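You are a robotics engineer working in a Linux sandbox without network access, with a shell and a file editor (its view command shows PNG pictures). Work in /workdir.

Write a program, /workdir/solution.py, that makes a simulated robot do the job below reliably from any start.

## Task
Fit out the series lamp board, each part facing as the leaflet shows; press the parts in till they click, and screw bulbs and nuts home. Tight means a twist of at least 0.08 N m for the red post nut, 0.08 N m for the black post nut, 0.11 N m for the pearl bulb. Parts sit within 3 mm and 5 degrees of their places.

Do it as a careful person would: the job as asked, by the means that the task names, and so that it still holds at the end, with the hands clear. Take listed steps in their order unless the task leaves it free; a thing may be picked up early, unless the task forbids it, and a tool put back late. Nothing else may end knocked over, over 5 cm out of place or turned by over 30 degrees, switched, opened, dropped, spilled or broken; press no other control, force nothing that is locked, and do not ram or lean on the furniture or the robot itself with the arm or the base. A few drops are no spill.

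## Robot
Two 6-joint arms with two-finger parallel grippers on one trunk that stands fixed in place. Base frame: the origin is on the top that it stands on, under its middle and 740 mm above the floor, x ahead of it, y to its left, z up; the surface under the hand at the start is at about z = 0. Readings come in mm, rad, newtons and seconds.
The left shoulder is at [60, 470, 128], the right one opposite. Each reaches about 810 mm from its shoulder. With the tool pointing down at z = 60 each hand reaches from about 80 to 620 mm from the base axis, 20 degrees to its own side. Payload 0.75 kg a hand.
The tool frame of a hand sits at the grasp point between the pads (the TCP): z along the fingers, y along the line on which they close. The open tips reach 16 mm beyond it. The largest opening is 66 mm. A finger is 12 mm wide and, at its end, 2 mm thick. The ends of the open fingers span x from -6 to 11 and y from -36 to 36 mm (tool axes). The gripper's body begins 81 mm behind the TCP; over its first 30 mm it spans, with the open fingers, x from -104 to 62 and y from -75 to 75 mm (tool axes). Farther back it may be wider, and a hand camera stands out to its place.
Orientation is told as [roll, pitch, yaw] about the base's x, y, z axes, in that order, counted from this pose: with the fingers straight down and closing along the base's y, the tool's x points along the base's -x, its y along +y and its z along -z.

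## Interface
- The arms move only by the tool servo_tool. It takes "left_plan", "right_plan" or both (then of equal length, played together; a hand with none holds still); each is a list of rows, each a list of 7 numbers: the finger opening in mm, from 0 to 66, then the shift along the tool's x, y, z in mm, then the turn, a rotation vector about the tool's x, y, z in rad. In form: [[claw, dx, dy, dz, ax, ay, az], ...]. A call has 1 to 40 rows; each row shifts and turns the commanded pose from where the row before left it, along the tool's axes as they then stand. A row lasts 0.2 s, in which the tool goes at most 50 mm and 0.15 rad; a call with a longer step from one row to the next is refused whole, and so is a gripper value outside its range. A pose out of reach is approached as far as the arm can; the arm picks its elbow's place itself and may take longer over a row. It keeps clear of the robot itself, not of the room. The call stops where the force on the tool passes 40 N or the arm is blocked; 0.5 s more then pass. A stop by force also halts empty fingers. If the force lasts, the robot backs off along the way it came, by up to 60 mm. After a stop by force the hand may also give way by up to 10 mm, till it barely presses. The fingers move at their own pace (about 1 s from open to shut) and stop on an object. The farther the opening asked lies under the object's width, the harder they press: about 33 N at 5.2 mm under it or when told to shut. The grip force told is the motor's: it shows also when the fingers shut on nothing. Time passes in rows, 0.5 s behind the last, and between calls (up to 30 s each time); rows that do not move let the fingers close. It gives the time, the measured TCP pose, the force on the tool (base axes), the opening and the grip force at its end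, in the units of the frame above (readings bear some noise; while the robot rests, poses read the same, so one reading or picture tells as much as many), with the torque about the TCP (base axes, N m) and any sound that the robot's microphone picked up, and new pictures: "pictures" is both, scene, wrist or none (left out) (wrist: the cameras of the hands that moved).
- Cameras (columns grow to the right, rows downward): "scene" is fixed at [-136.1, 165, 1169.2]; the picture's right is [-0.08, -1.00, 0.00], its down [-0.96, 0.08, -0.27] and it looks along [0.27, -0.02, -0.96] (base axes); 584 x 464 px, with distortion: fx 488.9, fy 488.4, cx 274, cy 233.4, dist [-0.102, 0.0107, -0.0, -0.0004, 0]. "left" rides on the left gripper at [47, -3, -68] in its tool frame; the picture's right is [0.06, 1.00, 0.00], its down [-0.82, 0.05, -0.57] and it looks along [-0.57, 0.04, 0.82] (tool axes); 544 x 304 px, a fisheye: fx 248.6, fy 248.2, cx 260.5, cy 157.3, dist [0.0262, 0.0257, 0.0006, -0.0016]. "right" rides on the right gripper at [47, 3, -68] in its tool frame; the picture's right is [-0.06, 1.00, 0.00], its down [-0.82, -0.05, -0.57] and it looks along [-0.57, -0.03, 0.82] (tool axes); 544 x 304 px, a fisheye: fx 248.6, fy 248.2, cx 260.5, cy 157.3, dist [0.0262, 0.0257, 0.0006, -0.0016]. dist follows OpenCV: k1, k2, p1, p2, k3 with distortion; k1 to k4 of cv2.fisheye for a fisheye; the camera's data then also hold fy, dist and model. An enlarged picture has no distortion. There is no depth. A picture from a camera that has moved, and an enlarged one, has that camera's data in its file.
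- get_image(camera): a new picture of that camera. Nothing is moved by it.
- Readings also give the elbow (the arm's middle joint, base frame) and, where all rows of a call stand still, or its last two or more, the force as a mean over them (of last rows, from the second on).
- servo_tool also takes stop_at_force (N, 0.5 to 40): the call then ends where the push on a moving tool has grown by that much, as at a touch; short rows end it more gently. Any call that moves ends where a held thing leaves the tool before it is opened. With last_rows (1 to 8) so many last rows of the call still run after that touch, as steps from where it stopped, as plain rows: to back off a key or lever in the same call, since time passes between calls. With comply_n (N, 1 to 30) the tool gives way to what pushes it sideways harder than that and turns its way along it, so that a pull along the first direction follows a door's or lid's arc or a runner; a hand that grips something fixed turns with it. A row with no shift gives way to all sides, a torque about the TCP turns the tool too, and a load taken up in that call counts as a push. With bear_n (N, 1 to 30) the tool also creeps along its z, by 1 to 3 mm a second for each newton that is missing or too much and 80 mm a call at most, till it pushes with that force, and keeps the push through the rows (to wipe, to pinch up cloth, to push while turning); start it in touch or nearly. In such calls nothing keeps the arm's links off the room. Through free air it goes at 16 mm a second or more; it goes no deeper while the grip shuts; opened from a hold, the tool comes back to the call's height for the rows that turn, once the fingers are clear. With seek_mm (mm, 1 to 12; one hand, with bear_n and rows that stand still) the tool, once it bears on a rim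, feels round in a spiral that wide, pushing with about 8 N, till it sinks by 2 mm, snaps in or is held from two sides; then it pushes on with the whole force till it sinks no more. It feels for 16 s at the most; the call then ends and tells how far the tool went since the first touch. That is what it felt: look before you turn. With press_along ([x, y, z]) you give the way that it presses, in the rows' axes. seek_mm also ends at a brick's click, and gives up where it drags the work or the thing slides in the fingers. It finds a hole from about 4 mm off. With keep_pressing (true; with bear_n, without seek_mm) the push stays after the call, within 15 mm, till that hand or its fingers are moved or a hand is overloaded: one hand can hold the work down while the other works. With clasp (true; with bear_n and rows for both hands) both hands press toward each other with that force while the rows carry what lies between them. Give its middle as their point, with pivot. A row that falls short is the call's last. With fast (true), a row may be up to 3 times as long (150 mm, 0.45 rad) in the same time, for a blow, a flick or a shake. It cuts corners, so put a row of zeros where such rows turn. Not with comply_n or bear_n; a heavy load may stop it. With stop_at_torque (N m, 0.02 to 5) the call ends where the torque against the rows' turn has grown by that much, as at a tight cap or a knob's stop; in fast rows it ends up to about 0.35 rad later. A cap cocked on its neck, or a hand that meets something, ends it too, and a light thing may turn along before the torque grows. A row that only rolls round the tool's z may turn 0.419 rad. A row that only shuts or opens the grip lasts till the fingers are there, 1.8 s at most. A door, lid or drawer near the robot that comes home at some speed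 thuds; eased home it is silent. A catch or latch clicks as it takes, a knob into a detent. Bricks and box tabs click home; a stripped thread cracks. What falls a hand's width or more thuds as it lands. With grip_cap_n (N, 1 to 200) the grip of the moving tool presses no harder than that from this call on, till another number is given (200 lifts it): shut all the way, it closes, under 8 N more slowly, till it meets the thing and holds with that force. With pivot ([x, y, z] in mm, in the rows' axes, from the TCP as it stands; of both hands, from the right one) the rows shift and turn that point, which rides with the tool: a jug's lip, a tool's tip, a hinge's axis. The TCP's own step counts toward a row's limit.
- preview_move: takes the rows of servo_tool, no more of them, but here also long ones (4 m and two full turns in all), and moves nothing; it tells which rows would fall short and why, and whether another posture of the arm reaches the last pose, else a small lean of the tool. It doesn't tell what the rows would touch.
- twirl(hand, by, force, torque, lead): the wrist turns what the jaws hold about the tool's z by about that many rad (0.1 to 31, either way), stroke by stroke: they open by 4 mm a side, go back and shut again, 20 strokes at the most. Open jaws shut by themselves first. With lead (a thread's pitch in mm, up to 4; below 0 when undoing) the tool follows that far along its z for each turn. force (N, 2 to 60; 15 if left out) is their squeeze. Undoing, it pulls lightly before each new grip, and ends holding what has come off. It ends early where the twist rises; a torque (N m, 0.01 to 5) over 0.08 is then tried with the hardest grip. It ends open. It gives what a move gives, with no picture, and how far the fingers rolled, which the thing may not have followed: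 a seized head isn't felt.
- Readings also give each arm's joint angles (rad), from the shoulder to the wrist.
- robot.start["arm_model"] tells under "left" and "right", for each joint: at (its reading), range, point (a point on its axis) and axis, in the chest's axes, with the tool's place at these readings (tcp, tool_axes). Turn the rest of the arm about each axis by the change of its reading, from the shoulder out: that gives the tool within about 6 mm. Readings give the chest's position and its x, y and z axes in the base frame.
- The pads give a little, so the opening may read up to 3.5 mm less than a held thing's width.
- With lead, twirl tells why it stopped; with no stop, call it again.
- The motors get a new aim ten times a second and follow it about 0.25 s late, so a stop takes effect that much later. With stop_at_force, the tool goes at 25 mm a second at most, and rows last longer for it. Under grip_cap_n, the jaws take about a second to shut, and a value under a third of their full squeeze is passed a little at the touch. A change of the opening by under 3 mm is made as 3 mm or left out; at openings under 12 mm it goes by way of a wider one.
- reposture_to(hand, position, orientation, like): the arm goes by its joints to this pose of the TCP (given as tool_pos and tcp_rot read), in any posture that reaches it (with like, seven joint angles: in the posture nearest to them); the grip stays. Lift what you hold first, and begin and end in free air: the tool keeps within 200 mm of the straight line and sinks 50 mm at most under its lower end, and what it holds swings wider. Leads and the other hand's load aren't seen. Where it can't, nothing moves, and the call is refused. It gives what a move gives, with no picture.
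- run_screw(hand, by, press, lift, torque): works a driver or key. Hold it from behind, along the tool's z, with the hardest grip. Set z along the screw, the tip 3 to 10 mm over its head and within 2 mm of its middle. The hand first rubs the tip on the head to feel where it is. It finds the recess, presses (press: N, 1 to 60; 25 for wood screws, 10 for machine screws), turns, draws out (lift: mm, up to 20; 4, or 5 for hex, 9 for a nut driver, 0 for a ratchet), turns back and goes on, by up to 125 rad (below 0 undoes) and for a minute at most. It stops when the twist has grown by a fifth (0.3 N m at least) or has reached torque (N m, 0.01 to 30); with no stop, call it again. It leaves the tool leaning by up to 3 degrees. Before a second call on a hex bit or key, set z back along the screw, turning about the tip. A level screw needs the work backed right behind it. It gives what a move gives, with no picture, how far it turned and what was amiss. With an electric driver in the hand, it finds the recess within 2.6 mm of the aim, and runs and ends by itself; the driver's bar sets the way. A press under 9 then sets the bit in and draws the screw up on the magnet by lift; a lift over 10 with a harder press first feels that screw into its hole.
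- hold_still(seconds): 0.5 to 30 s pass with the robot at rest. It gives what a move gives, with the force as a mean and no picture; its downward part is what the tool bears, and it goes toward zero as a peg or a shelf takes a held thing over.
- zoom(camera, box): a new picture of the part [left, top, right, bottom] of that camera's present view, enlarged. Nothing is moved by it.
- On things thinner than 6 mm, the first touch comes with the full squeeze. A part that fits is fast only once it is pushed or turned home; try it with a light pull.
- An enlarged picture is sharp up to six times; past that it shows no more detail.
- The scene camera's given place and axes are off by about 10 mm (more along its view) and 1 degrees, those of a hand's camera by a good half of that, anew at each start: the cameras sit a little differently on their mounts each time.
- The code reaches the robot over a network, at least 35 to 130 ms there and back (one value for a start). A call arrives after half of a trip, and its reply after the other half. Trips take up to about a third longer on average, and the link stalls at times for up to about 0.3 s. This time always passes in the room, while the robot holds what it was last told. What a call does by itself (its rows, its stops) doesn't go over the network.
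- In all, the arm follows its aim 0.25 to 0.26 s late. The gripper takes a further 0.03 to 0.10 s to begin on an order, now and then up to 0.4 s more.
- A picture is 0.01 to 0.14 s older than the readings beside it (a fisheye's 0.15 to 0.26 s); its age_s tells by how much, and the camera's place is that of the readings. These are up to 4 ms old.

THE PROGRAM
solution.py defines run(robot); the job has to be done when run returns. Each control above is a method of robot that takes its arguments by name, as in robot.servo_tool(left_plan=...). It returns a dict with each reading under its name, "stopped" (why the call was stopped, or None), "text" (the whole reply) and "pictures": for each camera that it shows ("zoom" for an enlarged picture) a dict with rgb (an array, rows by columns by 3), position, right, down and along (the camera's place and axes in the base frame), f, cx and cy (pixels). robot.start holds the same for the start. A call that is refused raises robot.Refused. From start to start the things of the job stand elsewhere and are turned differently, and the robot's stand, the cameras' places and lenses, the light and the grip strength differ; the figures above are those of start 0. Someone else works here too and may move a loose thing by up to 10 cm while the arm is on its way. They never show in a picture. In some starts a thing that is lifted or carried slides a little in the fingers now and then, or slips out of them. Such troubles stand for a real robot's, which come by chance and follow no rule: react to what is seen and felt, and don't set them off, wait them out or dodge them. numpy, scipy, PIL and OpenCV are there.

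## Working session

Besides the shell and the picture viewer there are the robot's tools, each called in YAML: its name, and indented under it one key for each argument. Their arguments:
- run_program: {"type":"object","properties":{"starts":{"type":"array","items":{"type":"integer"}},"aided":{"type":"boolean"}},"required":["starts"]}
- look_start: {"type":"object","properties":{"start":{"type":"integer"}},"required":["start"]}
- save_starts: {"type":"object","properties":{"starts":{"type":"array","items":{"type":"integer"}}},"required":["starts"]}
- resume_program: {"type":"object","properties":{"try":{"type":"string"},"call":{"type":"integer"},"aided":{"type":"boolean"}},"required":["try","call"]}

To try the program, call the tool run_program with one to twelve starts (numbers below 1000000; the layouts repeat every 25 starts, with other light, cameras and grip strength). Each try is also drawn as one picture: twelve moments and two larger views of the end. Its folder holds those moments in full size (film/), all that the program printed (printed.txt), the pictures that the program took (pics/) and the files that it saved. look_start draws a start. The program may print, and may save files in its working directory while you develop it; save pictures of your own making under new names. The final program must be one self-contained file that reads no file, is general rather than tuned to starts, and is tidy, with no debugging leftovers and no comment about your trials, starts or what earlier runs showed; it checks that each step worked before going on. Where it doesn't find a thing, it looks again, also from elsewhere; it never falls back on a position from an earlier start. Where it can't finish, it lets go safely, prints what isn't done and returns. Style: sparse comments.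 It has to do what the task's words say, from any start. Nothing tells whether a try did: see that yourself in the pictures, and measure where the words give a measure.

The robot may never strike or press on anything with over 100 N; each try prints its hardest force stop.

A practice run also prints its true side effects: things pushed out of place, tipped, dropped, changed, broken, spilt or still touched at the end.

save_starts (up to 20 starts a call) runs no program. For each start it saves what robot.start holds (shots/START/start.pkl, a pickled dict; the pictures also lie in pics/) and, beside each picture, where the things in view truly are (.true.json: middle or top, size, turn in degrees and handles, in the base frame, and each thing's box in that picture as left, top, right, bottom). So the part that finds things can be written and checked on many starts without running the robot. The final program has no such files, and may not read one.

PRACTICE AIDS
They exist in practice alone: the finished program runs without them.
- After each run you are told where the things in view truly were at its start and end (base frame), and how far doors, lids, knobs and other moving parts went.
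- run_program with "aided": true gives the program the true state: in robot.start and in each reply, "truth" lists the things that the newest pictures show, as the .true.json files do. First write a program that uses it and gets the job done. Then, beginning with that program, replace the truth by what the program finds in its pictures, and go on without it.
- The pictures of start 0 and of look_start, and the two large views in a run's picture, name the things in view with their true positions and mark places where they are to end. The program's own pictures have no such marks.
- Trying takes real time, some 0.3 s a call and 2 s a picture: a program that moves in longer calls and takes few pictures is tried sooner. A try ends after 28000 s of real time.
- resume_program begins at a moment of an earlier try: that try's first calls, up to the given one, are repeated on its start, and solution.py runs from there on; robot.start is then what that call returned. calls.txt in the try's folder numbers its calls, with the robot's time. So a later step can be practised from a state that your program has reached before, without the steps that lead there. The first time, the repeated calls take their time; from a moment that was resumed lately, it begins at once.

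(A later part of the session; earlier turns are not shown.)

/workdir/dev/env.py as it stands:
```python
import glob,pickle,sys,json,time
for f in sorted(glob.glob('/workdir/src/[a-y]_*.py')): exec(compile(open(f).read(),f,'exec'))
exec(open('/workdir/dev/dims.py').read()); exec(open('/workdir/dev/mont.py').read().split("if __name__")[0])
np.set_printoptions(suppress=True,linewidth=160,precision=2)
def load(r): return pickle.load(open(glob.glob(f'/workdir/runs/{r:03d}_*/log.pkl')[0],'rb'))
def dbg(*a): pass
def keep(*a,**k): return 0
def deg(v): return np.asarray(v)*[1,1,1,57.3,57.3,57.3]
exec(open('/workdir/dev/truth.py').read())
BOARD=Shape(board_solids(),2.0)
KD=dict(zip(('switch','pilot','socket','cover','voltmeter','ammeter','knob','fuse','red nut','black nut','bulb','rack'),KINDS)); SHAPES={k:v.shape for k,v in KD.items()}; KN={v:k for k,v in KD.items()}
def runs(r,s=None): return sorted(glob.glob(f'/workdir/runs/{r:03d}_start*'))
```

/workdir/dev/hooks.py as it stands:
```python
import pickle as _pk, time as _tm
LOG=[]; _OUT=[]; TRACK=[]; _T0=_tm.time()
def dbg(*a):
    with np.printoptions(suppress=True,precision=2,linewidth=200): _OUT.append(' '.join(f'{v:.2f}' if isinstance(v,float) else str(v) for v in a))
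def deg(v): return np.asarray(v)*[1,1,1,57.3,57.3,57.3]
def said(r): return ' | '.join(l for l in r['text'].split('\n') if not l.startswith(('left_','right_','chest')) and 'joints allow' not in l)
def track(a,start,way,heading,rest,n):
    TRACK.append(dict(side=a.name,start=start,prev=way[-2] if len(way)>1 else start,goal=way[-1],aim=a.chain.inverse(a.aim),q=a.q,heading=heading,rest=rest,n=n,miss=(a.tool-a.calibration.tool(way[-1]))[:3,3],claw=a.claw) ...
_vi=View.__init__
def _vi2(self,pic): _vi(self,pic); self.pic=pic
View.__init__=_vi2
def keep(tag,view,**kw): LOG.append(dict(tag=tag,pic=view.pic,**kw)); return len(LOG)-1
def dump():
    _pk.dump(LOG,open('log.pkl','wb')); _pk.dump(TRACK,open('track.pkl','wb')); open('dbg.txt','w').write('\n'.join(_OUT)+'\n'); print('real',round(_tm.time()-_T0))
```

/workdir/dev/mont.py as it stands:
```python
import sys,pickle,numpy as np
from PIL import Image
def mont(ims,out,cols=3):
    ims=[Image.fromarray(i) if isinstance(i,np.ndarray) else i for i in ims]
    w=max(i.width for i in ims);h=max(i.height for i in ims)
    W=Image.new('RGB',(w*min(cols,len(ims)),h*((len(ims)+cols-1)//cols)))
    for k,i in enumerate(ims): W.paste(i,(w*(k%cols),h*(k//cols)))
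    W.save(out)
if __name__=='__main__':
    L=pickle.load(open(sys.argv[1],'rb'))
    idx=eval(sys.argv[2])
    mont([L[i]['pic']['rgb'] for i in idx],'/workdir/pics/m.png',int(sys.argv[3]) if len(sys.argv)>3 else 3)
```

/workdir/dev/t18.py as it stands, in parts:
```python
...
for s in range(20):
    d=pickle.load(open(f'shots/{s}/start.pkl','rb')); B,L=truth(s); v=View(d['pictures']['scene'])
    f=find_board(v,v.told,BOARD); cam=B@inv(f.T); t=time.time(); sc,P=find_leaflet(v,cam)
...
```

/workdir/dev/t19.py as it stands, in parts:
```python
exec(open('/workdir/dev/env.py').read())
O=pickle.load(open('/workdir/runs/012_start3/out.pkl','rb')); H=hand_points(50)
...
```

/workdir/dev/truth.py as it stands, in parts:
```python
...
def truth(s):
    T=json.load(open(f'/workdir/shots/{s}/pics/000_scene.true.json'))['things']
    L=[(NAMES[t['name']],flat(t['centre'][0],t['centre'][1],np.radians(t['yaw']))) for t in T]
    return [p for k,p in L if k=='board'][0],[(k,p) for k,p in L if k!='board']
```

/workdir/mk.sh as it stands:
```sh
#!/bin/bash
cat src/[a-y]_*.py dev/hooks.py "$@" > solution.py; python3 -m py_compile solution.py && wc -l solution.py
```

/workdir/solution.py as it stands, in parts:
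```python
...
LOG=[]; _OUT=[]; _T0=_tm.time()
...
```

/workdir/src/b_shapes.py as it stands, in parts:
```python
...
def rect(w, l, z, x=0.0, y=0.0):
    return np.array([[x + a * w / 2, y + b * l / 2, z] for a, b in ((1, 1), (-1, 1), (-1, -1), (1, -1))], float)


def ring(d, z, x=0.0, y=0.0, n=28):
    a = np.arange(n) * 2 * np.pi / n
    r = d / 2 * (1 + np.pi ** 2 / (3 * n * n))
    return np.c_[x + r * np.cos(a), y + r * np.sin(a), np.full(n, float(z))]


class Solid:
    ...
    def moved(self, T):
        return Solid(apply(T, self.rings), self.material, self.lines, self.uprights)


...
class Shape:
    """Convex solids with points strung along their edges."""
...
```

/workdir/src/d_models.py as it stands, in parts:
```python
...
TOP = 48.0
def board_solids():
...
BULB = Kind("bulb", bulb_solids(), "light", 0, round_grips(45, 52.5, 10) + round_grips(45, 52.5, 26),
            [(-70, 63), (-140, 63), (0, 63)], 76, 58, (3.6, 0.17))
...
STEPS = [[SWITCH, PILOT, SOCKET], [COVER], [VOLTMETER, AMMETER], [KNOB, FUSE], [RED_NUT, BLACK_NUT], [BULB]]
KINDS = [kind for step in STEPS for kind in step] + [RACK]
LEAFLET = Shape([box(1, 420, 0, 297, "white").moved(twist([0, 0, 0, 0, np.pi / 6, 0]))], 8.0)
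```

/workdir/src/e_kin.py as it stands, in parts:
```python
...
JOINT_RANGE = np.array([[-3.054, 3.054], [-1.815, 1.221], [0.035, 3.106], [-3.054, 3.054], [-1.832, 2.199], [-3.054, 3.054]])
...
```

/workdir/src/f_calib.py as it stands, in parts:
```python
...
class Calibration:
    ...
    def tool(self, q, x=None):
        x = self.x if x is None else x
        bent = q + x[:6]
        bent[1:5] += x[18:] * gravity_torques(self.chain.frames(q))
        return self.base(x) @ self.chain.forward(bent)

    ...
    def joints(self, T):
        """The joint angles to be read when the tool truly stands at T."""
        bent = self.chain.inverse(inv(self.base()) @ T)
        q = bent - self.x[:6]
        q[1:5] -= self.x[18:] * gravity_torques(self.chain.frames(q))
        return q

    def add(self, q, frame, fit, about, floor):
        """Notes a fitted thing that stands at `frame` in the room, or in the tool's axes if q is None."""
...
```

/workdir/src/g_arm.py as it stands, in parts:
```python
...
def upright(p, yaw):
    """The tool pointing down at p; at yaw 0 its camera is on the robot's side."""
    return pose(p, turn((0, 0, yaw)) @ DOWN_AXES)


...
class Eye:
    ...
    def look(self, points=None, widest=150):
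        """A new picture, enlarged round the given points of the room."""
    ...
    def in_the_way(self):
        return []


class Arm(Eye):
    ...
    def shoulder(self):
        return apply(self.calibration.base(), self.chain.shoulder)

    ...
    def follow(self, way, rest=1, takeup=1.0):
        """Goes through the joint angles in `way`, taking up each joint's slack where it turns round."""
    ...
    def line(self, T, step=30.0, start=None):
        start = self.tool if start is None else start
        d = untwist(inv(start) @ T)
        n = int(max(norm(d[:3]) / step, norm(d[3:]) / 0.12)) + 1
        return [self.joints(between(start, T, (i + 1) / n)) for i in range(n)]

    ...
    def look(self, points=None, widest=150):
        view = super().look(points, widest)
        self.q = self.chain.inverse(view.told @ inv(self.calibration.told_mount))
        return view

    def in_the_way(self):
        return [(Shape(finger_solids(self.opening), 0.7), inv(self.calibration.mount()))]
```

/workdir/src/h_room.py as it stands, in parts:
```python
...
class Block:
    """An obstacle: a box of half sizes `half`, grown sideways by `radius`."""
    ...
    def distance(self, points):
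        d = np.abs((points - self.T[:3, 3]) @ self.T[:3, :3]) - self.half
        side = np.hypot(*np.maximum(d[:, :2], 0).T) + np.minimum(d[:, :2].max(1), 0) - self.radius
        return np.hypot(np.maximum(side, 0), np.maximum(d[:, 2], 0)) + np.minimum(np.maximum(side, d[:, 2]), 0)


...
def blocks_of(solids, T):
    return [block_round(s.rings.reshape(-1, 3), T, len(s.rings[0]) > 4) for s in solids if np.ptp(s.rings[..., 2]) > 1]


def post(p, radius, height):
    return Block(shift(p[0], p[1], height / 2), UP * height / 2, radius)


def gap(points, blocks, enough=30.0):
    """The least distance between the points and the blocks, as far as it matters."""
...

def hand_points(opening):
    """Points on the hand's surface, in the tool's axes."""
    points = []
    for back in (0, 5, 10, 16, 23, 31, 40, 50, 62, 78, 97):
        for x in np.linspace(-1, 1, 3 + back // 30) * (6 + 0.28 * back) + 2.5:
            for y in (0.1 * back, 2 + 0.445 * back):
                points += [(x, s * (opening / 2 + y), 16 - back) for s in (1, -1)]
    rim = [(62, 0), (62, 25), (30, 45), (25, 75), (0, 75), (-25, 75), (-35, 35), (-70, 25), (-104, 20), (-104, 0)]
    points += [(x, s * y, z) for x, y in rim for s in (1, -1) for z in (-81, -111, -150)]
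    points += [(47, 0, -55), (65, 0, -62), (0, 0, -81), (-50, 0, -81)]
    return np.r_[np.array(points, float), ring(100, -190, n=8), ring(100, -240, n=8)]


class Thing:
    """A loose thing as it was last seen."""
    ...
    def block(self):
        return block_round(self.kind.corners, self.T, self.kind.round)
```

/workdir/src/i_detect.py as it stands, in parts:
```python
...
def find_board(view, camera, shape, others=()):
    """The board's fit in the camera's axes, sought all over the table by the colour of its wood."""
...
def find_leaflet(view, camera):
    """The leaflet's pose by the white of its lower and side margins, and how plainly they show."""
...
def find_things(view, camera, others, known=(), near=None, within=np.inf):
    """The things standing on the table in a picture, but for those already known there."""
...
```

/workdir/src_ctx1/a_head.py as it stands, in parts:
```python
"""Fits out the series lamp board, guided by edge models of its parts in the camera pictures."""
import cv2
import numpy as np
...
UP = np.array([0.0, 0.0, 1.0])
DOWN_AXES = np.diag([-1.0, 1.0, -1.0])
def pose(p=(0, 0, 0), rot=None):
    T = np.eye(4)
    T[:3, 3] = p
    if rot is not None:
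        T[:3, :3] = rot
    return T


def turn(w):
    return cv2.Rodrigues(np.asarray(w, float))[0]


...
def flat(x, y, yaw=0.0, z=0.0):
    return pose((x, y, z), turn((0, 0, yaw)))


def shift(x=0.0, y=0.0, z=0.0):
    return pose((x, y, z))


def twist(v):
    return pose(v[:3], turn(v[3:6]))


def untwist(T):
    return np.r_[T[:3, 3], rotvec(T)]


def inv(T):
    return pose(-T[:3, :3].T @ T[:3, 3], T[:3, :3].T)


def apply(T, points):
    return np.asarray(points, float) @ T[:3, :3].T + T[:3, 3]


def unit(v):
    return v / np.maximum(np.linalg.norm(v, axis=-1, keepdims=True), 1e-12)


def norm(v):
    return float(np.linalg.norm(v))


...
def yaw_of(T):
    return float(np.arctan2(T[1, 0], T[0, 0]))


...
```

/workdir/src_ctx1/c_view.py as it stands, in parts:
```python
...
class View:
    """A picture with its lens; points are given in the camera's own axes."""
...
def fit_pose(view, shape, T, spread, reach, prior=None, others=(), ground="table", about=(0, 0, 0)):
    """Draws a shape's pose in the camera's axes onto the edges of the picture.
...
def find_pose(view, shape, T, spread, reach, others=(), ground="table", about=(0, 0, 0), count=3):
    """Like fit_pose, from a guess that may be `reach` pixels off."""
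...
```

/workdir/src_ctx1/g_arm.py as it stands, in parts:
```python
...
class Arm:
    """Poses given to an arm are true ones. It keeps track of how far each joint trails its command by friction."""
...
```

```bash
cd /workdir && sed -i 's/^import cv2$/from functools import lru_cache\n\nimport cv2/; /least_squares/d' src/a_head.py && sed -i '1a from scipy.optimize import least_squares' dev/env.py && sed -i 's/^def hand_points/@lru_cache\ndef hand_points/' src/h_room.py && cat > src/j_plan.py <<'E'
# ---------------------------------------------------------------- choosing grasps and ways

class Grasp:
    """The tool's pose T in a part's axes, leaning about the line on which the fingers close."""

    def __init__(self, kind, turned, width, height, depth, lean):
        if kind is not BULB:
            height += max(0.0, depth * (np.cos(lean) - 1) + 5 * abs(np.sin(lean)))
        self.T = (flat(0, 0, turned, height) @ pose(rot=turn((0, lean, 0)) @ DOWN_AXES)
                  @ shift(x=0 if kind.thread else -2, z=depth - TIP[2]))
        self.width, self.lean, self.depth = width, lean, depth
        self.opening = min(66.0, width + 16)
        self.cost = 60 * abs(lean) + 0.3 * depth


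def grasps_of(kind):
    return [Grasp(kind, *grip, lean) for grip in kind.grips for lean in (0, 0.2, -0.2, 0.4, -0.4)]


class Route:
    """One carry: an arm, its grasp, and the part's pose at the end, on the board or on the table."""

    def __init__(self, cost, arm, grasp, goal, final):
        self.cost, self.arm, self.grasp, self.goal, self.final = cost, arm, grasp, goal, final


class Room:
    """What is known to stand where."""

    def __init__(self, arms):
        self.arms = arms
        self.board = self.leaflet = None
        self.things, self.fitted = [], []
        self.solids = board_solids()
        self.shape = Shape(self.solids, 2.0)

    def add_fitted(self, kind, place):
        self.fitted.append((kind, place))
        self.solids += [s.moved(flat(*place, 0, kind.seat)) for s in kind.shape.solids]
        self.shape = Shape(self.solids, 2.0)

    def blocks(self, without=None):
        """All obstacles but the robot itself; the board's body comes first."""
        blocks = [] if self.board is None else blocks_of(self.solids, self.board)
        if self.leaflet is not None:
            blocks += [Block(self.leaflet @ twist([0, 0, 0, 0, np.pi / 6, 0]) @ shift(z=150), (4, 214, 152)),
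                       Block(self.leaflet @ shift(100, 0, 40), (80, 214, 40))]
        return blocks + [thing.block() for thing in self.things if thing is not without]

    def own_blocks(self):
        bases = [arm.shoulder for arm in self.arms]
        mast = np.mean(bases, 0) - (60, 0, 0)
        return [post(p, r, h) for p in bases for r, h in ((100, 70), (60, 170))] + [post(mast, 52, 70), post(mast, 28, 900)]

    def rate(self, arm, T, opening, blocks, own, ground=0.0, least=3.0, ample=14.0):
        """The cost of standing at T: infinite where the arm can't, or where the hand would touch something."""
        stretch = arm.stretch(T)
        if stretch > FULL_STRETCH - 2:
            return np.inf
        points = apply(T, hand_points(opening))
        if points[:, 2].min() < ground + 0.5:
            return np.inf
        clear = gap(points, blocks, ample)
        if clear < least:
            return np.inf
        q = arm.calibration.joints(T)
        margin = np.minimum(q - JOINT_RANGE[:, 0], JOINT_RANGE[:, 1] - q).min()
        clear_of_self = gap(points, own, 26.0)
        if margin < 0.16 or clear_of_self < 4:
            return np.inf
        return (60 * (1 - clear / ample) ** 2 + 0.15 * (26 - clear_of_self) ** 2 + 0.025 * max(stretch - 560, 0) ** 2
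                + 1.5 * abs(q[5]))

    def rate_place(self, arm, kind, place, H, width):
        """The cost of holding a part at its place, with its pose H in the tool's axes, and that pose of the part."""
        own, blocks = self.own_blocks(), self.blocks()[1:]
        best = (np.inf, None)
        for yaw in np.arange(0, 6.28, kind.period or np.pi / 8):
            S = self.board @ flat(*place, yaw, kind.seat)
            T = S @ inv(H)
            entering = arm.stretch(shift(z=kind.entry - kind.seat) @ T)
            if entering < FULL_STRETCH + 1:
                cost = self.rate(arm, T, min(width + 8, 66.0), blocks, own, TOP, 0.3, 5.0) + max(entering - 590, 0)
                best = min(best, (cost, S), key=lambda entry: entry[0])
        return best

    def endings(self, kind, place):
        """The routes that end at a place of the board, cheapest first, without their beginnings."""
        routes, known = [], {}
        for arm in self.arms:
            for grasp in grasps_of(kind):
                if kind.thread and grasp.lean:
                    continue
                key = (arm, grasp.depth if kind.thread else grasp)
                if key not in known:
                    known[key] = grasp, self.rate_place(arm, kind, place, inv(grasp.T), grasp.width)
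                first, (cost, S) = known[key]
                if cost < np.inf:
                    routes.append(Route(cost + grasp.cost, arm, grasp, S @ first.T @ inv(grasp.T), True))
        return sorted(routes, key=lambda route: route.cost)

    def direct_routes(self, thing, endings):
        blocks, own, routes = self.blocks(thing), self.own_blocks(), []
        for end in endings:
            T = thing.T @ end.grasp.T
            cost = self.rate(end.arm, T, end.grasp.opening, blocks, own)
            if cost < np.inf:
                spin = abs(end.arm.joints(T)[5] - end.arm.joints(end.goal @ end.grasp.T)[5])
                routes.append(Route(cost + end.cost + spin, end.arm, end.grasp, end.goal, True))
        return sorted(routes, key=lambda route: route.cost)

    def free_spots(self, thing, arms):
        """Empty spots of the table, the handiest for all the given arms first."""
        x, y = np.meshgrid(np.arange(0, 480, 20.0), np.arange(-500, 501, 20.0))
        spots = np.c_[x.ravel(), y.ravel(), np.full(x.size, 8.0)]
        clear = np.min([block.distance(spots) for block in self.blocks(thing) + self.own_blocks()], 0)
        clear -= thing.kind.size[:2].min() / 2
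        reach = np.array([np.linalg.norm(spots[:, :2] - arm.shoulder[:2], axis=1) for arm in arms])
        cost = (np.maximum(reach.max(0) - 540, 0) + np.maximum(260 - reach.min(0), 0) + 1.5 * np.maximum(55 - clear, 0)
                + 0.03 * np.linalg.norm(spots[:, :2] - thing.T[:2, 3], axis=1))
        return [spots[k, :2] for k in np.argsort(cost) if clear[k] > 18 and reach[:, k].max() < 680]

    def relay_routes(self, thing, endings):
        """Routes that stand the thing on the table, where one of the endings can take it up."""
        kind, blocks, own = thing.kind, self.blocks(thing), self.own_blocks()
        beginnings = [(self.rate(arm, thing.T @ grasp.T, grasp.opening, blocks, own) + grasp.cost, arm, grasp)
                      for arm in self.arms for grasp in grasps_of(kind)]
        beginnings = sorted((b for b in beginnings if b[0] < np.inf), key=lambda b: b[0])
        routes = []
        for first in self.arms:
            for second in self.arms:
                begins = [b for b in beginnings if b[1] is first][:14]
                ends = [end for end in endings if end.arm is second][:16]
                if not begins or not ends:
                    continue
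                for k, spot in enumerate(self.free_spots(thing, (first, second))[:60]):
                    if k >= 8 and min((r.cost for r in routes), default=np.inf) < begins[0][0] + ends[0].cost + 20 + k:
                        break
                    for yaw in np.arange(12) * np.pi / 6:
                        Q = flat(*spot, yaw)
                        if gap(apply(Q, kind.shape.points[::6]), blocks + own, 15.0) < 15:
                            continue
                        a, grasp = self.cheapest(first, Q, [(b[0], b[2]) for b in begins], blocks, own)
                        if a < np.inf:
                            b, _ = self.cheapest(second, Q, [(end.cost, end.grasp) for end in ends], blocks, own)
                            if b < np.inf:
                                routes.append(Route(a + b, first, grasp, Q, False))
        return sorted(routes, key=lambda route: route.cost)

    def cheapest(self, arm, P, offers, blocks, own):
        """The least of the offers (cost, grasp), sorted by cost, with the cost of that grasp at P added."""
        best = (np.inf, None)
        for cost, grasp in offers:
            if cost >= best[0]:
                break
            total = cost + self.rate(arm, P @ grasp.T, grasp.opening, blocks, own, least=8.0)
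            best = min(best, (total, grasp), key=lambda entry: entry[0])
        return best

    def crossing(self, arm, goal, load=None):
        """Joint angles that lead up, across and down to `goal`; `load` holds points of what is carried."""
        points = hand_points(max(round(arm.opening), round(arm.claw)))
        points = points if load is None else np.r_[points, load]
        blocks, start, best = self.blocks(), arm.tool, (-np.inf, None)
        own = self.own_blocks()
        for floor, draw in ((92, 0), (92, 70), (125, 0), (150, 0), (150, 70), (150, 150), (200, 0), (200, 150), (270, 150)):
            lifted = [shift(z=max(0, floor - apply(T, points)[:, 2].min())) @ T for T in (start, goal)]
            a, b = (arm.joints(T) for T in lifted)
            middle = arm.calibration.tool((a + b) / 2)
            inward = -draw * unit((middle[:3, 3] - arm.shoulder) * (1, 1, 0))
            bulge = arm.joints(shift(*inward) @ middle) - (a + b) / 2
            n = int(max(np.abs(b - a).max() / 0.125, np.abs(b - a)[:3].sum() / 0.1)) + 2
            steps = np.cumsum(np.r_[0.5, np.ones(n - 2), 0.5]) / (n - 1)
            across = [a + t * (b - a) + np.sin(np.pi * t) * bulge * (draw > 0) for t in steps]
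            swept = [apply(arm.calibration.tool(q), points) for q in across]
            ends = min(gap(swept[0], own, 24.0), gap(swept[-1], own, 24.0))
            clear = min(min(gap(p, blocks, 20.0), gap(p, own, 24.0) - ends + 20, p[:, 2].min() - 62) for p in swept)
            if clear > best[0]:
                best = (clear, arm.line(lifted[0], 40.0) + across + arm.line(goal, 35.0, lifted[1]))
            if clear >= 16:
                break
        dbg("      crossing", floor, draw, best[0], len(best[1]))
        return best[1]


E
cat > src/k_job.py <<'E'
# ---------------------------------------------------------------- the job

def gaze(eye, target, yaw, mount):
    """The tool, turned by about `yaw`, with its camera at `eye` and the target in view beyond the fingertips."""
    R = upright(eye, yaw)[:3, :3]
    sight, wanted = R @ (-np.sin(0.3), 0, np.cos(0.3)), unit(np.asarray(target, float) - eye)
    axis = np.cross(sight, wanted)
    R = turn(unit(axis) * min(np.arctan2(norm(axis), sight @ wanted), 0.55)) @ R
    return pose(eye - R @ mount[:3, 3], R)


def bearing(v):
    return float(np.arctan2(v[1], v[0]))


def around(p, radius):
    return ring(2 * radius, p[2], p[0], p[1], 8)


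class Job:
    def __init__(self, robot):
        self.robot = robot
        self.scene = Eye(robot, "scene")
        self.scene.camera = self.scene.lens.told
        self.arms = [Arm(robot, "left"), Arm(robot, "right")]
        self.room = Room(self.arms)
        self.working = None

    # ---- getting about

    def park(self, arm):
        home = upright(arm.shoulder + (250, -30 * arm.chain.sign, 130), 0)
        arm.follow(self.room.crossing(arm, home))

    def travel(self, arm, goal, load=None):
        if self.working not in (None, arm):
            self.park(self.working)
        self.working = arm
        arm.follow(self.room.crossing(arm, goal, load), rest=2)

    def stand_back(self):
        if self.working:
            self.park(self.working)
        self.working = None

    # ---- the board

    def fixed_shapes(self, eye):
        """The board, the leaflet and the fingers in a camera's axes."""
        shapes = [(self.room.shape, self.room.board), (LEAFLET, self.room.leaflet)]
        return [(shape, inv(eye.camera) @ T) for shape, T in shapes if T is not None] + eye.in_the_way()

    def locate_board(self):
        """Finds the board and the leaflet; the room's axes are laid so that the board stands flat where it is seen."""
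        view = self.scene.look()
        fit = find_board(view, self.scene.camera, self.room.shape)
        dbg("board by scene", fit.score)
        keep("scene", view)
        if fit.score > 0.35:
            seen = self.scene.camera @ fit.T
            close = self.scene.look(apply(seen, rect(390, 230, TOP)))
            finer = fit_pose(close, self.room.shape, fit.T, np.array([30, 30, 20, 0.02, 0.02, 0.08]), 6,
                             inv(self.scene.camera) @ flat(*seen[:2, 3], yaw_of(seen)), about=(0, 0, TOP))
            dbg("finer", finer.score, deg(untwist(inv(fit.T) @ finer.T)))
            self.room.board = flat(*seen[:2, 3], yaw_of(seen))
            self.scene.camera = self.room.board @ inv(finer.T)
        plain, leaflet = find_leaflet(view, self.scene.camera)
        dbg("leaflet", plain, leaflet[:3, 3])
        self.room.leaflet = leaflet if plain > 0.45 else None

    def sight_board(self, arm, reach, spread, held=None):
        """The board's fit in a hand's picture, and the point of the board under the hand."""
        view = arm.look()
        about = np.r_[np.clip(apply(inv(self.room.board), arm.tool[:3, 3])[:2], (-170, -90), (170, 90)), TOP]
        others = arm.in_the_way() + ([(held[0].shape, inv(arm.calibration.mount()) @ held[1])] if held else [])
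        T = inv(arm.camera) @ self.room.board
        fit = find_pose(view, self.room.shape, T, np.array(spread), reach, others, about=about)
        n = keep("board", view, T=fit.T, cam=arm.camera, q=arm.q, side=arm.name, op=arm.opening, mount=arm.calibration.mount())
        dbg("    board", n, fit.score, fit.count, deg(untwist(inv(pose(about)) @ inv(T) @ fit.T @ pose(about))))
        return fit, about

    def note_board(self, arm, fit, about):
        arm.calibration.add(arm.q, self.room.board, fit, about, [0.25] * 3 + [0.0015] * 3)

    def calibrate(self, arm):
        """Learns the arm's errors from its fingers and from the board, seen in several postures."""
        room, mount = self.room, arm.calibration.mount()
        centre = np.array([280.0, 0.0, TOP]) if room.board is None else apply(room.board, UP * TOP)
        way = unit((centre - arm.shoulder) * (1, 1, 0))
        self.travel(arm, gaze(arm.shoulder + 330 * way + 250 * UP, centre, bearing(way), mount))
        view = arm.look(apply(arm.tool, [[0, -48, 0], [0, 48, 0]]))
        (fingers, T), = arm.in_the_way()
        fit = find_pose(view, fingers, T, np.array([4] * 3 + [0.005] * 3), 50, about=(3, 0, 16))
        dbg("fingers", fit.score, deg(untwist(inv(T) @ fit.T)))
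        if fit.score > 0.4:
            arm.calibration.add(None, np.eye(4), fit, (3, 0, 16), [0.3, 0.15, 0.3, 0.01, 0.005, 0.005])
        view = arm.look()
        fit = find_board(view, arm.camera, room.shape, arm.in_the_way())
        keep("first", view, T=fit.T, cam=arm.camera, q=arm.q, side=arm.name, op=arm.opening, mount=arm.calibration.mount())
        dbg("    first", fit.score, deg(untwist(inv(room.board) @ arm.camera @ fit.T)))
        if fit.score > 0.35:
            if room.board is None:
                seen = arm.camera @ fit.T
                room.board = flat(*seen[:2, 3], yaw_of(seen))
            self.note_board(arm, fit, UP * TOP)
        if room.board is None:
            return
        if room.leaflet is None:
            plain, leaflet = find_leaflet(view, arm.camera)
            room.leaflet = leaflet if plain > 0.35 else None
        centre = apply(room.board, UP * TOP)
        near = apply(room.board, np.r_[np.clip(apply(inv(room.board), arm.shoulder)[:2], (-130, -50), (130, 50)), TOP])
        way, inward, side = unit((near - arm.shoulder) * (1, 1, 0)), bearing(centre - near), arm.chain.sign
        out = min(norm((near - arm.shoulder)[:2]), 480)
        far = unit((centre - arm.shoulder) * (1, 1, 0)) * min(norm((centre - arm.shoulder)[:2]), 540)
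        for T in (upright(arm.shoulder + out * way + 15 * UP, inward - 1.2 * side),
                  upright(arm.shoulder + far + 15 * UP, bearing(far) - 1.9 * side),
                  upright(arm.shoulder + out * way + 35 * UP, inward + 1.0 * side),
                  gaze(arm.shoulder + 190 * way + 95 * UP, near, bearing(way), mount)):
            self.travel(arm, T)
            fit, about = self.sight_board(arm, 36, [10, 10, 10, 0.04, 0.04, 0.04])
            if fit.score > 0.42 and fit.count > 150:
                self.note_board(arm, fit, about)

    # ---- the loose things

    def missing(self):
        room = self.room
        have = [thing.kind for thing in room.things] + [kind for kind, _ in room.fitted]
        return [kind for kind in KINDS if have.count(kind) < max(len(kind.places), 1)]

    def remember(self, thing):
        """Keeps the better of two sightings at one spot, and no more things of a kind than there are."""
        room = self.room
        rivals = [other for other in room.things if norm((other.middle - thing.middle)[:2]) < 22]
        if all(other.quality < thing.quality for other in rivals):
            room.things = [other for other in room.things if other not in rivals] + [thing]
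        same = sorted((other for other in room.things if other.kind is thing.kind), key=lambda other: -other.quality)
        left = max(len(thing.kind.places), 1) - sum(kind is thing.kind for kind, _ in room.fitted)
        room.things = [other for other in room.things if other not in same[left:]]

    def scan(self, eye, spot, radius):
        view = eye.look(around(spot, radius))
        keep("scan", view, cam=eye.camera, eye=eye.name, board=self.room.board, leaflet=self.room.leaflet,
             op=getattr(eye, "opening", 0), mount=eye.calibration.mount() if eye is not self.scene else None)
        sure = [thing for thing in self.room.things if thing.quality > 0.55]
        for thing in find_things(view, eye.camera, self.fixed_shapes(eye), sure):
            dbg("    seen", eye.name, thing.kind.name, thing.quality, thing.T[:3, 3], yaw_of(thing.T) * 57.3)
            if thing.quality > 0.35:
                self.remember(thing)

    def scan_by_scene(self):
        self.stand_back()
        for x in (120, 460):
            for y in (-470, -160, 160, 470):
                self.scan(self.scene, (x, y, 0), 200)

    def scan_by_hand(self, spot, turned=0.0, height=370.0):
        arm = min(self.arms, key=lambda arm: norm(arm.shoulder[:2] - spot) - 40 * (arm is self.working))
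        out = np.r_[spot - arm.shoulder[:2], 0]
        eye = arm.shoulder * (1, 1, 0) + unit(out) * np.clip(norm(out) - 110, 190, 400) + height * UP
        arm.claw = 66.0
        self.travel(arm, gaze(eye, (*spot, 0), bearing(out) + turned, arm.calibration.mount()))
        self.scan(arm, (*spot, 0), 0.5 * height)

    SPOTS = [(100, 290), (140, 70), (330, 280), (510, 170), (510, 470), (270, 540)]

    def get_bearings(self):
        for arm in self.arms:
            self.park(arm)
        self.locate_board()
        for arm in self.arms:
            self.calibrate(arm)


E
cat > dev/e10.py <<'E'
def run(robot):
    try:
        j=Job(robot); j.get_bearings(); dbg('clock',j.arms[1].reply['clock'])
        j.scan_by_scene(); dbg('missing',[k.name for k in j.missing()])
        for s in (1,-1):
            for x,y in j.SPOTS: j.scan_by_hand(np.array([x,s*y],float))
        dbg('missing',[k.name for k in j.missing()]); j.stand_back()
        for a in j.arms: dbg(a.calibration.x[:6]*1000,a.calibration.x[6:9],a.calibration.x[12:15],a.calibration.x[18:]*1000)
        LOG.append(dict(tag='end',board=j.room.board,leaflet=j.room.leaflet))
    finally: dump()
E
cat > dev/t20.py <<'E'
exec(open('/workdir/dev/env.py').read())
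class Fake:
    Refused=Exception
    def __init__(s,d): s.start=d
    def reposture_to(s,**k): raise Exception()
ORDER=[k for st in STEPS for k in st]
for s in map(int,sys.argv[1:]):
    d=pickle.load(open(f'shots/{s}/start.pkl','rb')); B,L=truth(s); v=View(d['pictures']['scene'])
    j=Job(Fake(d)); R=j.room; R.board=B; R.leaflet=find_leaflet(v,B@inv(find_board(v,v.told,BOARD).T))[1]; R.things=[Thing(KD[k],P) for k,P in L]
    o=[]; t0=time.time()
    for kind in ORDER:
        for place in kind.places:
            c=[t for t in R.things if t.kind is kind]
            ends=R.endings(kind,place)
            if not ends: o.append(f'NOEND {KN[kind]}')
            elif c:
                t=c[0]; r=R.direct_routes(t,ends); txt=''
                if not r or r[0].cost>ends[0].cost+110:
                    r2=R.relay_routes(t,ends)
                    if r2 and (not r or r2[0].cost+60<r[0].cost): r=r2
                if not r: o.append(f'NOROUTE {KN[kind]} {t.T[:2,3]}')
                elif not r[0].final or r[0].cost>70: o.append(f"{KN[kind]}{'' if r[0].final else '>'}{r[0].cost:.0f}")
                R.things.remove(t)
            R.add_fitted(kind,place)
    print(s,round(time.time()-t0),' '.join(o))
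E
python3 dev/t20.py 0 1 2 3 4 5 6 7 8 9 > /tmp/a.txt 2>&1 & python3 dev/t20.py 10 11 12 13 14 15 16 17 18 19 > /tmp/b.txt 2>&1; wait; cat /tmp/a.txt /tmp/b.txt
```

```text
0 13 switch81 ammeter>16 red nut>11 black nut>15 bulb>23 bulb>23
1 7 bulb>7 bulb>6
2 8 bulb>9 bulb>9
3 5 bulb>8
4 5 bulb>41 bulb>6
5 6 bulb>31 bulb>7
6 5 switch>5 switch>6 pilot>5 socket>7 cover>15 black nut>51
7 3 bulb>6
8 7 bulb>15 bulb>14
9 5 switch>27 bulb>19 bulb>7
10 5 red nut>18 black nut>4
11 5 bulb>19 bulb>6
12 7 black nut>31 bulb>7 bulb>7
13 5 bulb>53 bulb>7
14 6 bulb>7 bulb>7
15 4 bulb>7
16 4 switch>47 pilot>20 socket>5 cover>46 fuse>5 black nut>16
17 8 switch>43 ammeter99 black nut>32 bulb>7 bulb>7
18 6 bulb>52 bulb>6
19 6 pilot>50 bulb>41 bulb>7
```

```bash
cd /workdir
./mk.sh dev/e10.py
```

```text
1498 solution.py
```

run_program:
  starts: [17,0]

```text
start 17: the program ran to its end; ended at 141 s after 64 calls; force stops 0; side effects: none; picture: runs/013_start17/film.png
truly, at the start (base frame, mm): series lamp board middle [368.0, 116.0, 38.0], turned -94.0 degrees; switch module middle [176.0, 163.0, 14.0], turned -71.0 degrees; switch module middle [222.0, 521.0, 14.0], turned 166.0 degrees; switch module middle [72.0, 343.0, 14.0], turned -9.0 degrees; pilot lamp module middle [220.0, 367.0, 13.0], turned -163.0 degrees; three-pin module middle [52.0, 194.0, 12.0], turned -31.0 degrees; cover plate middle [345.0, 492.0, 5.0], turned 110.0 degrees; round voltmeter middle [309.0, -189.0, 13.0], turned -24.0 degrees; square ammeter middle [89.0, -340.0, 13.0], turned 8.0 degrees; fuse carrier middle [333.0, 341.0, 15.0], turned -177.0 degrees; fuse carrier middle [212.0, 433.0, 15.0], turned 19.0 degrees; pointer knob middle [224.0, -265.0, 9.0], turned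 -147.0 degrees; red post nut middle [161.0, -30.0, 9.0], turned 53.0 degrees; black post nut middle [82.0, 18.0, 9.0], turned 119.0 degrees; pearl bulb middle [516.0, -289.0, 38.0], turned -88.0 degrees; pearl bulb middle [275.0, -391.0, 38.0], turned 137.0 degrees
truly, at the end (base frame, mm): series lamp board middle [368.0, 116.0, 38.0], turned -94.0 degrees; switch module middle [176.0, 163.0, 14.0], turned -71.0 degrees; switch module middle [222.0, 521.0, 14.0], turned 166.0 degrees; switch module middle [72.0, 343.0, 14.0], turned -9.0 degrees; pilot lamp module middle [220.0, 367.0, 13.0], turned -163.0 degrees; three-pin module middle [52.0, 194.0, 12.0], turned -31.0 degrees; cover plate middle [345.0, 492.0, 5.0], turned 110.0 degrees; round voltmeter middle [309.0, -189.0, 13.0], turned -24.0 degrees; square ammeter middle [89.0, -340.0, 13.0], turned 8.0 degrees; fuse carrier middle [333.0, 341.0, 15.0], turned -177.0 degrees; fuse carrier middle [212.0, 433.0, 15.0], turned 19.0 degrees; pointer knob middle [224.0, -265.0, 9.0], turned -147.0 degrees; red post nut middle [161.0, -30.0, 9.0], turned 53.0 degrees; black post nut middle [82.0, 18.0, 9.0], turned 119.0 degrees; pearl bulb middle [516.0, -289.0, 38.0], turned -88.0 degrees; pearl bulb middle [275.0, -391.0, 38.0], turned 137.0 degrees
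real 164

start 0: the program ran to its end; ended at 149 s after 65 calls; force stops 0; side effects: none; picture: runs/013_start0/film.png
truly, at the start (base frame, mm): series lamp board middle [276.0, 49.0, 38.0], turned -2.0 degrees; switch module middle [308.0, 330.0, 14.0], turned -95.0 degrees; switch module middle [22.0, 316.0, 14.0], turned 147.0 degrees; switch module middle [44.0, 167.0, 14.0], turned 16.0 degrees; pilot lamp module middle [303.0, 230.0, 13.0], turned 47.0 degrees; three-pin module middle [307.0, 432.0, 12.0], turned -89.0 degrees; cover plate middle [457.0, 435.0, 5.0], turned -104.0 degrees; round voltmeter middle [475.0, -248.0, 13.0], turned -60.0 degrees; square ammeter middle [202.0, -280.0, 13.0], turned -36.0 degrees; fuse carrier middle [99.0, 347.0, 15.0], turned 135.0 degrees; fuse carrier middle [202.0, 397.0, 15.0], turned 58.0 degrees; pointer knob middle [206.0, -181.0, 9.0], turned 6.0 degrees; red post nut middle [352.0, -120.0, 9.0], turned 134.0 degrees; black post nut middle [271.0, -342.0, 9.0], turned 145.0 degrees; pearl bulb middle [513.0, -328.0, 38.0], turned -24.0 degrees; pearl bulb middle [303.0, -204.0, 38.0], turned 133.0 degrees
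truly, at the end (base frame, mm): series lamp board middle [276.0, 49.0, 38.0], turned -2.0 degrees; switch module middle [308.0, 330.0, 14.0], turned -95.0 degrees; switch module middle [22.0, 316.0, 14.0], turned 147.0 degrees; switch module middle [44.0, 167.0, 14.0], turned 16.0 degrees; pilot lamp module middle [303.0, 230.0, 13.0], turned 47.0 degrees; three-pin module middle [307.0, 432.0, 12.0], turned -89.0 degrees; cover plate middle [457.0, 435.0, 5.0], turned -104.0 degrees; round voltmeter middle [475.0, -248.0, 13.0], turned -60.0 degrees; square ammeter middle [202.0, -280.0, 13.0], turned -36.0 degrees; fuse carrier middle [99.0, 347.0, 15.0], turned 135.0 degrees; fuse carrier middle [202.0, 397.0, 15.0], turned 58.0 degrees; pointer knob middle [206.0, -181.0, 9.0], turned 6.0 degrees; red post nut middle [352.0, -120.0, 9.0], turned 134.0 degrees; black post nut middle [271.0, -342.0, 9.0], turned 145.0 degrees; pearl bulb middle [513.0, -328.0, 38.0], turned -24.0 degrees; pearl bulb middle [303.0, -204.0, 38.0], turned 133.0 degrees
real 165
```

```bash
cd /workdir && ls -la . src dev runs | head -150 && cat mk.sh && wc -l src/*.py
```

```text
.:
total 124
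drwxr-xr-x 10 agent agent  4096 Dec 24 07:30 .
drwxr-xr-x 22 root  root   4096 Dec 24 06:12 ..
drwxr-xr-x  2 agent agent  4096 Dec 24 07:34 __pycache__
drwxr-xr-x  2 agent agent  4096 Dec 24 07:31 dev
-rwxr-xr-x  1 agent agent   119 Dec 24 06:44 mk.sh
drwxr-xr-x  2 agent agent  4096 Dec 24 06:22 pics
drwxr-xr-x 16 agent agent  4096 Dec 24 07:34 runs
drwxr-xr-x 22 agent agent  4096 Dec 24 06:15 shots
-rw-r--r--  1 agent agent 70717 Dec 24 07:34 solution.py
drwxr-xr-x  2 agent agent  4096 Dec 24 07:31 src
drwxr-xr-x  2 agent agent  4096 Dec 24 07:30 src_ctx1
drwxr-xr-x  3 agent agent  4096 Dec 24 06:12 start0
-rw-r--r--  1 agent agent   692 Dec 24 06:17 truthlist.py

dev:
total 240
drwxr-xr-x  2 agent agent  4096 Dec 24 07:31 .
drwxr-xr-x 10 agent agent  4096 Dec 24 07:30 ..
-rw-r--r--  1 agent agent  4985 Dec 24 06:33 b6.pkl
-rw-r--r--  1 agent agent  2068 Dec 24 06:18 base0.py
-rw-r--r--  1 agent agent  3394 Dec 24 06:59 common.py
-rw-r--r--  1 agent agent  7128 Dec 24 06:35 dims.py
-rw-r--r--  1 agent agent  1169 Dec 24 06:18 e1.py
-rw-r--r--  1 agent agent   564 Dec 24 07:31 e10.py
-rw-r--r--  1 agent agent  2504 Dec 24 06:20 e2.py
-rw-r--r--  1 agent agent  1811 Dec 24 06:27 e3.py
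-rw-r--r--  1 agent agent   944 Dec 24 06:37 e4.py
-rw-r--r--  1 agent agent  2013 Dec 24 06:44 e5.py
-rw-r--r--  1 agent agent  1062 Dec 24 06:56 e6.py
-rw-r--r--  1 agent agent  2385 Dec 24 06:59 e7.py
-rw-r--r--  1 agent agent  1911 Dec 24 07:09 e8.py
-rw-r--r--  1 agent agent  1452 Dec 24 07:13 e9.py
-rw-r--r--  1 agent agent   887 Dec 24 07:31 env.py
-rw-r--r--  1 agent agent 11540 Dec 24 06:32 fits6.pkl
-rw-r--r--  1 agent agent  1044 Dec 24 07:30 hooks.py
-rw-r--r--  1 agent agent   575 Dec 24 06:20 mont.py
-rw-r--r--  1 agent agent 55481 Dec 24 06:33 obs6.pkl
-rw-r--r--  1 agent agent   997 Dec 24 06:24 rect0.py
-rw-r--r--  1 agent agent   572 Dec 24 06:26 t1.py
-rw-r--r--  1 agent agent   553 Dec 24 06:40 t10.py
-rw-r--r--  1 agent agent   504 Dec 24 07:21 t11.py
-rw-r--r--  1 agent agent  1051 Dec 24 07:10 t12.py
-rw-r--r--  1 agent agent  1160 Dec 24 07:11 t13.py
-rw-r--r--  1 agent agent   934 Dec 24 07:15 t14.py
-rw-r--r--  1 agent agent   368 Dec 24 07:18 t15.py
-rw-r--r--  1 agent agent  1184 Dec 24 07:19 t16.py
-rw-r--r--  1 agent agent  1848 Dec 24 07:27 t17.py
-rw-r--r--  1 agent agent   333 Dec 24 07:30 t18.py
-rw-r--r--  1 agent agent   864 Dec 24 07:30 t19.py
-rw-r--r--  1 agent agent   978 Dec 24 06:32 t2.py
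-rw-r--r--  1 agent agent  1259 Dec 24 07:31 t20.py
-rw-r--r--  1 agent agent   384 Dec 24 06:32 t3.py
-rw-r--r--  1 agent agent   924 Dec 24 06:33 t4.py
-rw-r--r--  1 agent agent  2005 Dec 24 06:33 t5.py
-rw-r--r--  1 agent agent   704 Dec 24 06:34 t6.py
-rw-r--r--  1 agent agent  1656 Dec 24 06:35 t7.py
-rw-r--r--  1 agent agent  1220 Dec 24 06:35 t8.py
-rw-r--r--  1 agent agent  1052 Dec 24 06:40 t9.py
-rw-r--r--  1 agent agent   583 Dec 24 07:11 truth.py

runs:
total 64
drwxr-xr-x 16 agent agent 4096 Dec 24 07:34 .
drwxr-xr-x 10 agent agent 4096 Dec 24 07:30 ..
drwxr-xr-x  3 agent agent 4096 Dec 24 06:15 002_start1
drwxr-xr-x  4 agent agent 4096 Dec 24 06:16 003_start0
drwxr-xr-x  4 agent agent 4096 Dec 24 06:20 004_start0
drwxr-xr-x  4 agent agent 4096 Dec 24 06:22 005_start0
drwxr-xr-x  4 agent agent 4096 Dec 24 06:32 006_start3
drwxr-xr-x  4 agent agent 4096 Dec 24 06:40 007_start3
drwxr-xr-x  4 agent agent 4096 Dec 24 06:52 008_start3
drwxr-xr-x  4 agent agent 4096 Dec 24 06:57 009_start3
drwxr-xr-x  4 agent agent 4096 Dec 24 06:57 009_start4
drwxr-xr-x  4 agent agent 4096 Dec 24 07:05 010_start3
drwxr-xr-x  4 agent agent 4096 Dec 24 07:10 011_start3
drwxr-xr-x  4 agent agent 4096 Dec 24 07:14 012_start3
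drwxr-xr-x  4 agent agent 4096 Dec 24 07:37 013_start0
drwxr-xr-x  4 agent agent 4096 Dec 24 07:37 013_start17

src:
total 100
drwxr-xr-x  2 agent agent  4096 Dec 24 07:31 .
drwxr-xr-x 10 agent agent  4096 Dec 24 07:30 ..
-rw-r--r--  1 agent agent  1407 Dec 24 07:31 a_head.py
-rw-r--r--  1 agent agent  4412 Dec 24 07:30 b_shapes.py
-rw-r--r--  1 agent agent 11650 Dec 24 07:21 c_view.py
-rw-r--r--  1 agent agent  7184 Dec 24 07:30 d_models.py
-rw-r--r--  1 agent agent  1782 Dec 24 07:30 e_kin.py
-rw-r--r--  1 agent agent  3020 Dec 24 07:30 f_calib.py
-rw-r--r--  1 agent agent  8604 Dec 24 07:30 g_arm.py
-rw-r--r--  1 agent agent  2645 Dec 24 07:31 h_room.py
-rw-r--r--  1 agent agent  9574 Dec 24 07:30 i_detect.py
-rw-r--r--  1 agent agent  9967 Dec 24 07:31 j_plan.py
-rw-r--r--  1 agent agent  8864 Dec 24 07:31 k_job.py
#!/bin/bash
cat src/[a-y]_*.py dev/hooks.py "$@" > solution.py; python3 -m py_compile solution.py && wc -l solution.py
   74 src/a_head.py
   96 src/b_shapes.py
  237 src/c_view.py
  142 src/d_models.py
   39 src/e_kin.py
   68 src/f_calib.py
  206 src/g_arm.py
   67 src/h_room.py
  185 src/i_detect.py
  185 src/j_plan.py
  175 src/k_job.py
 1474 total
```

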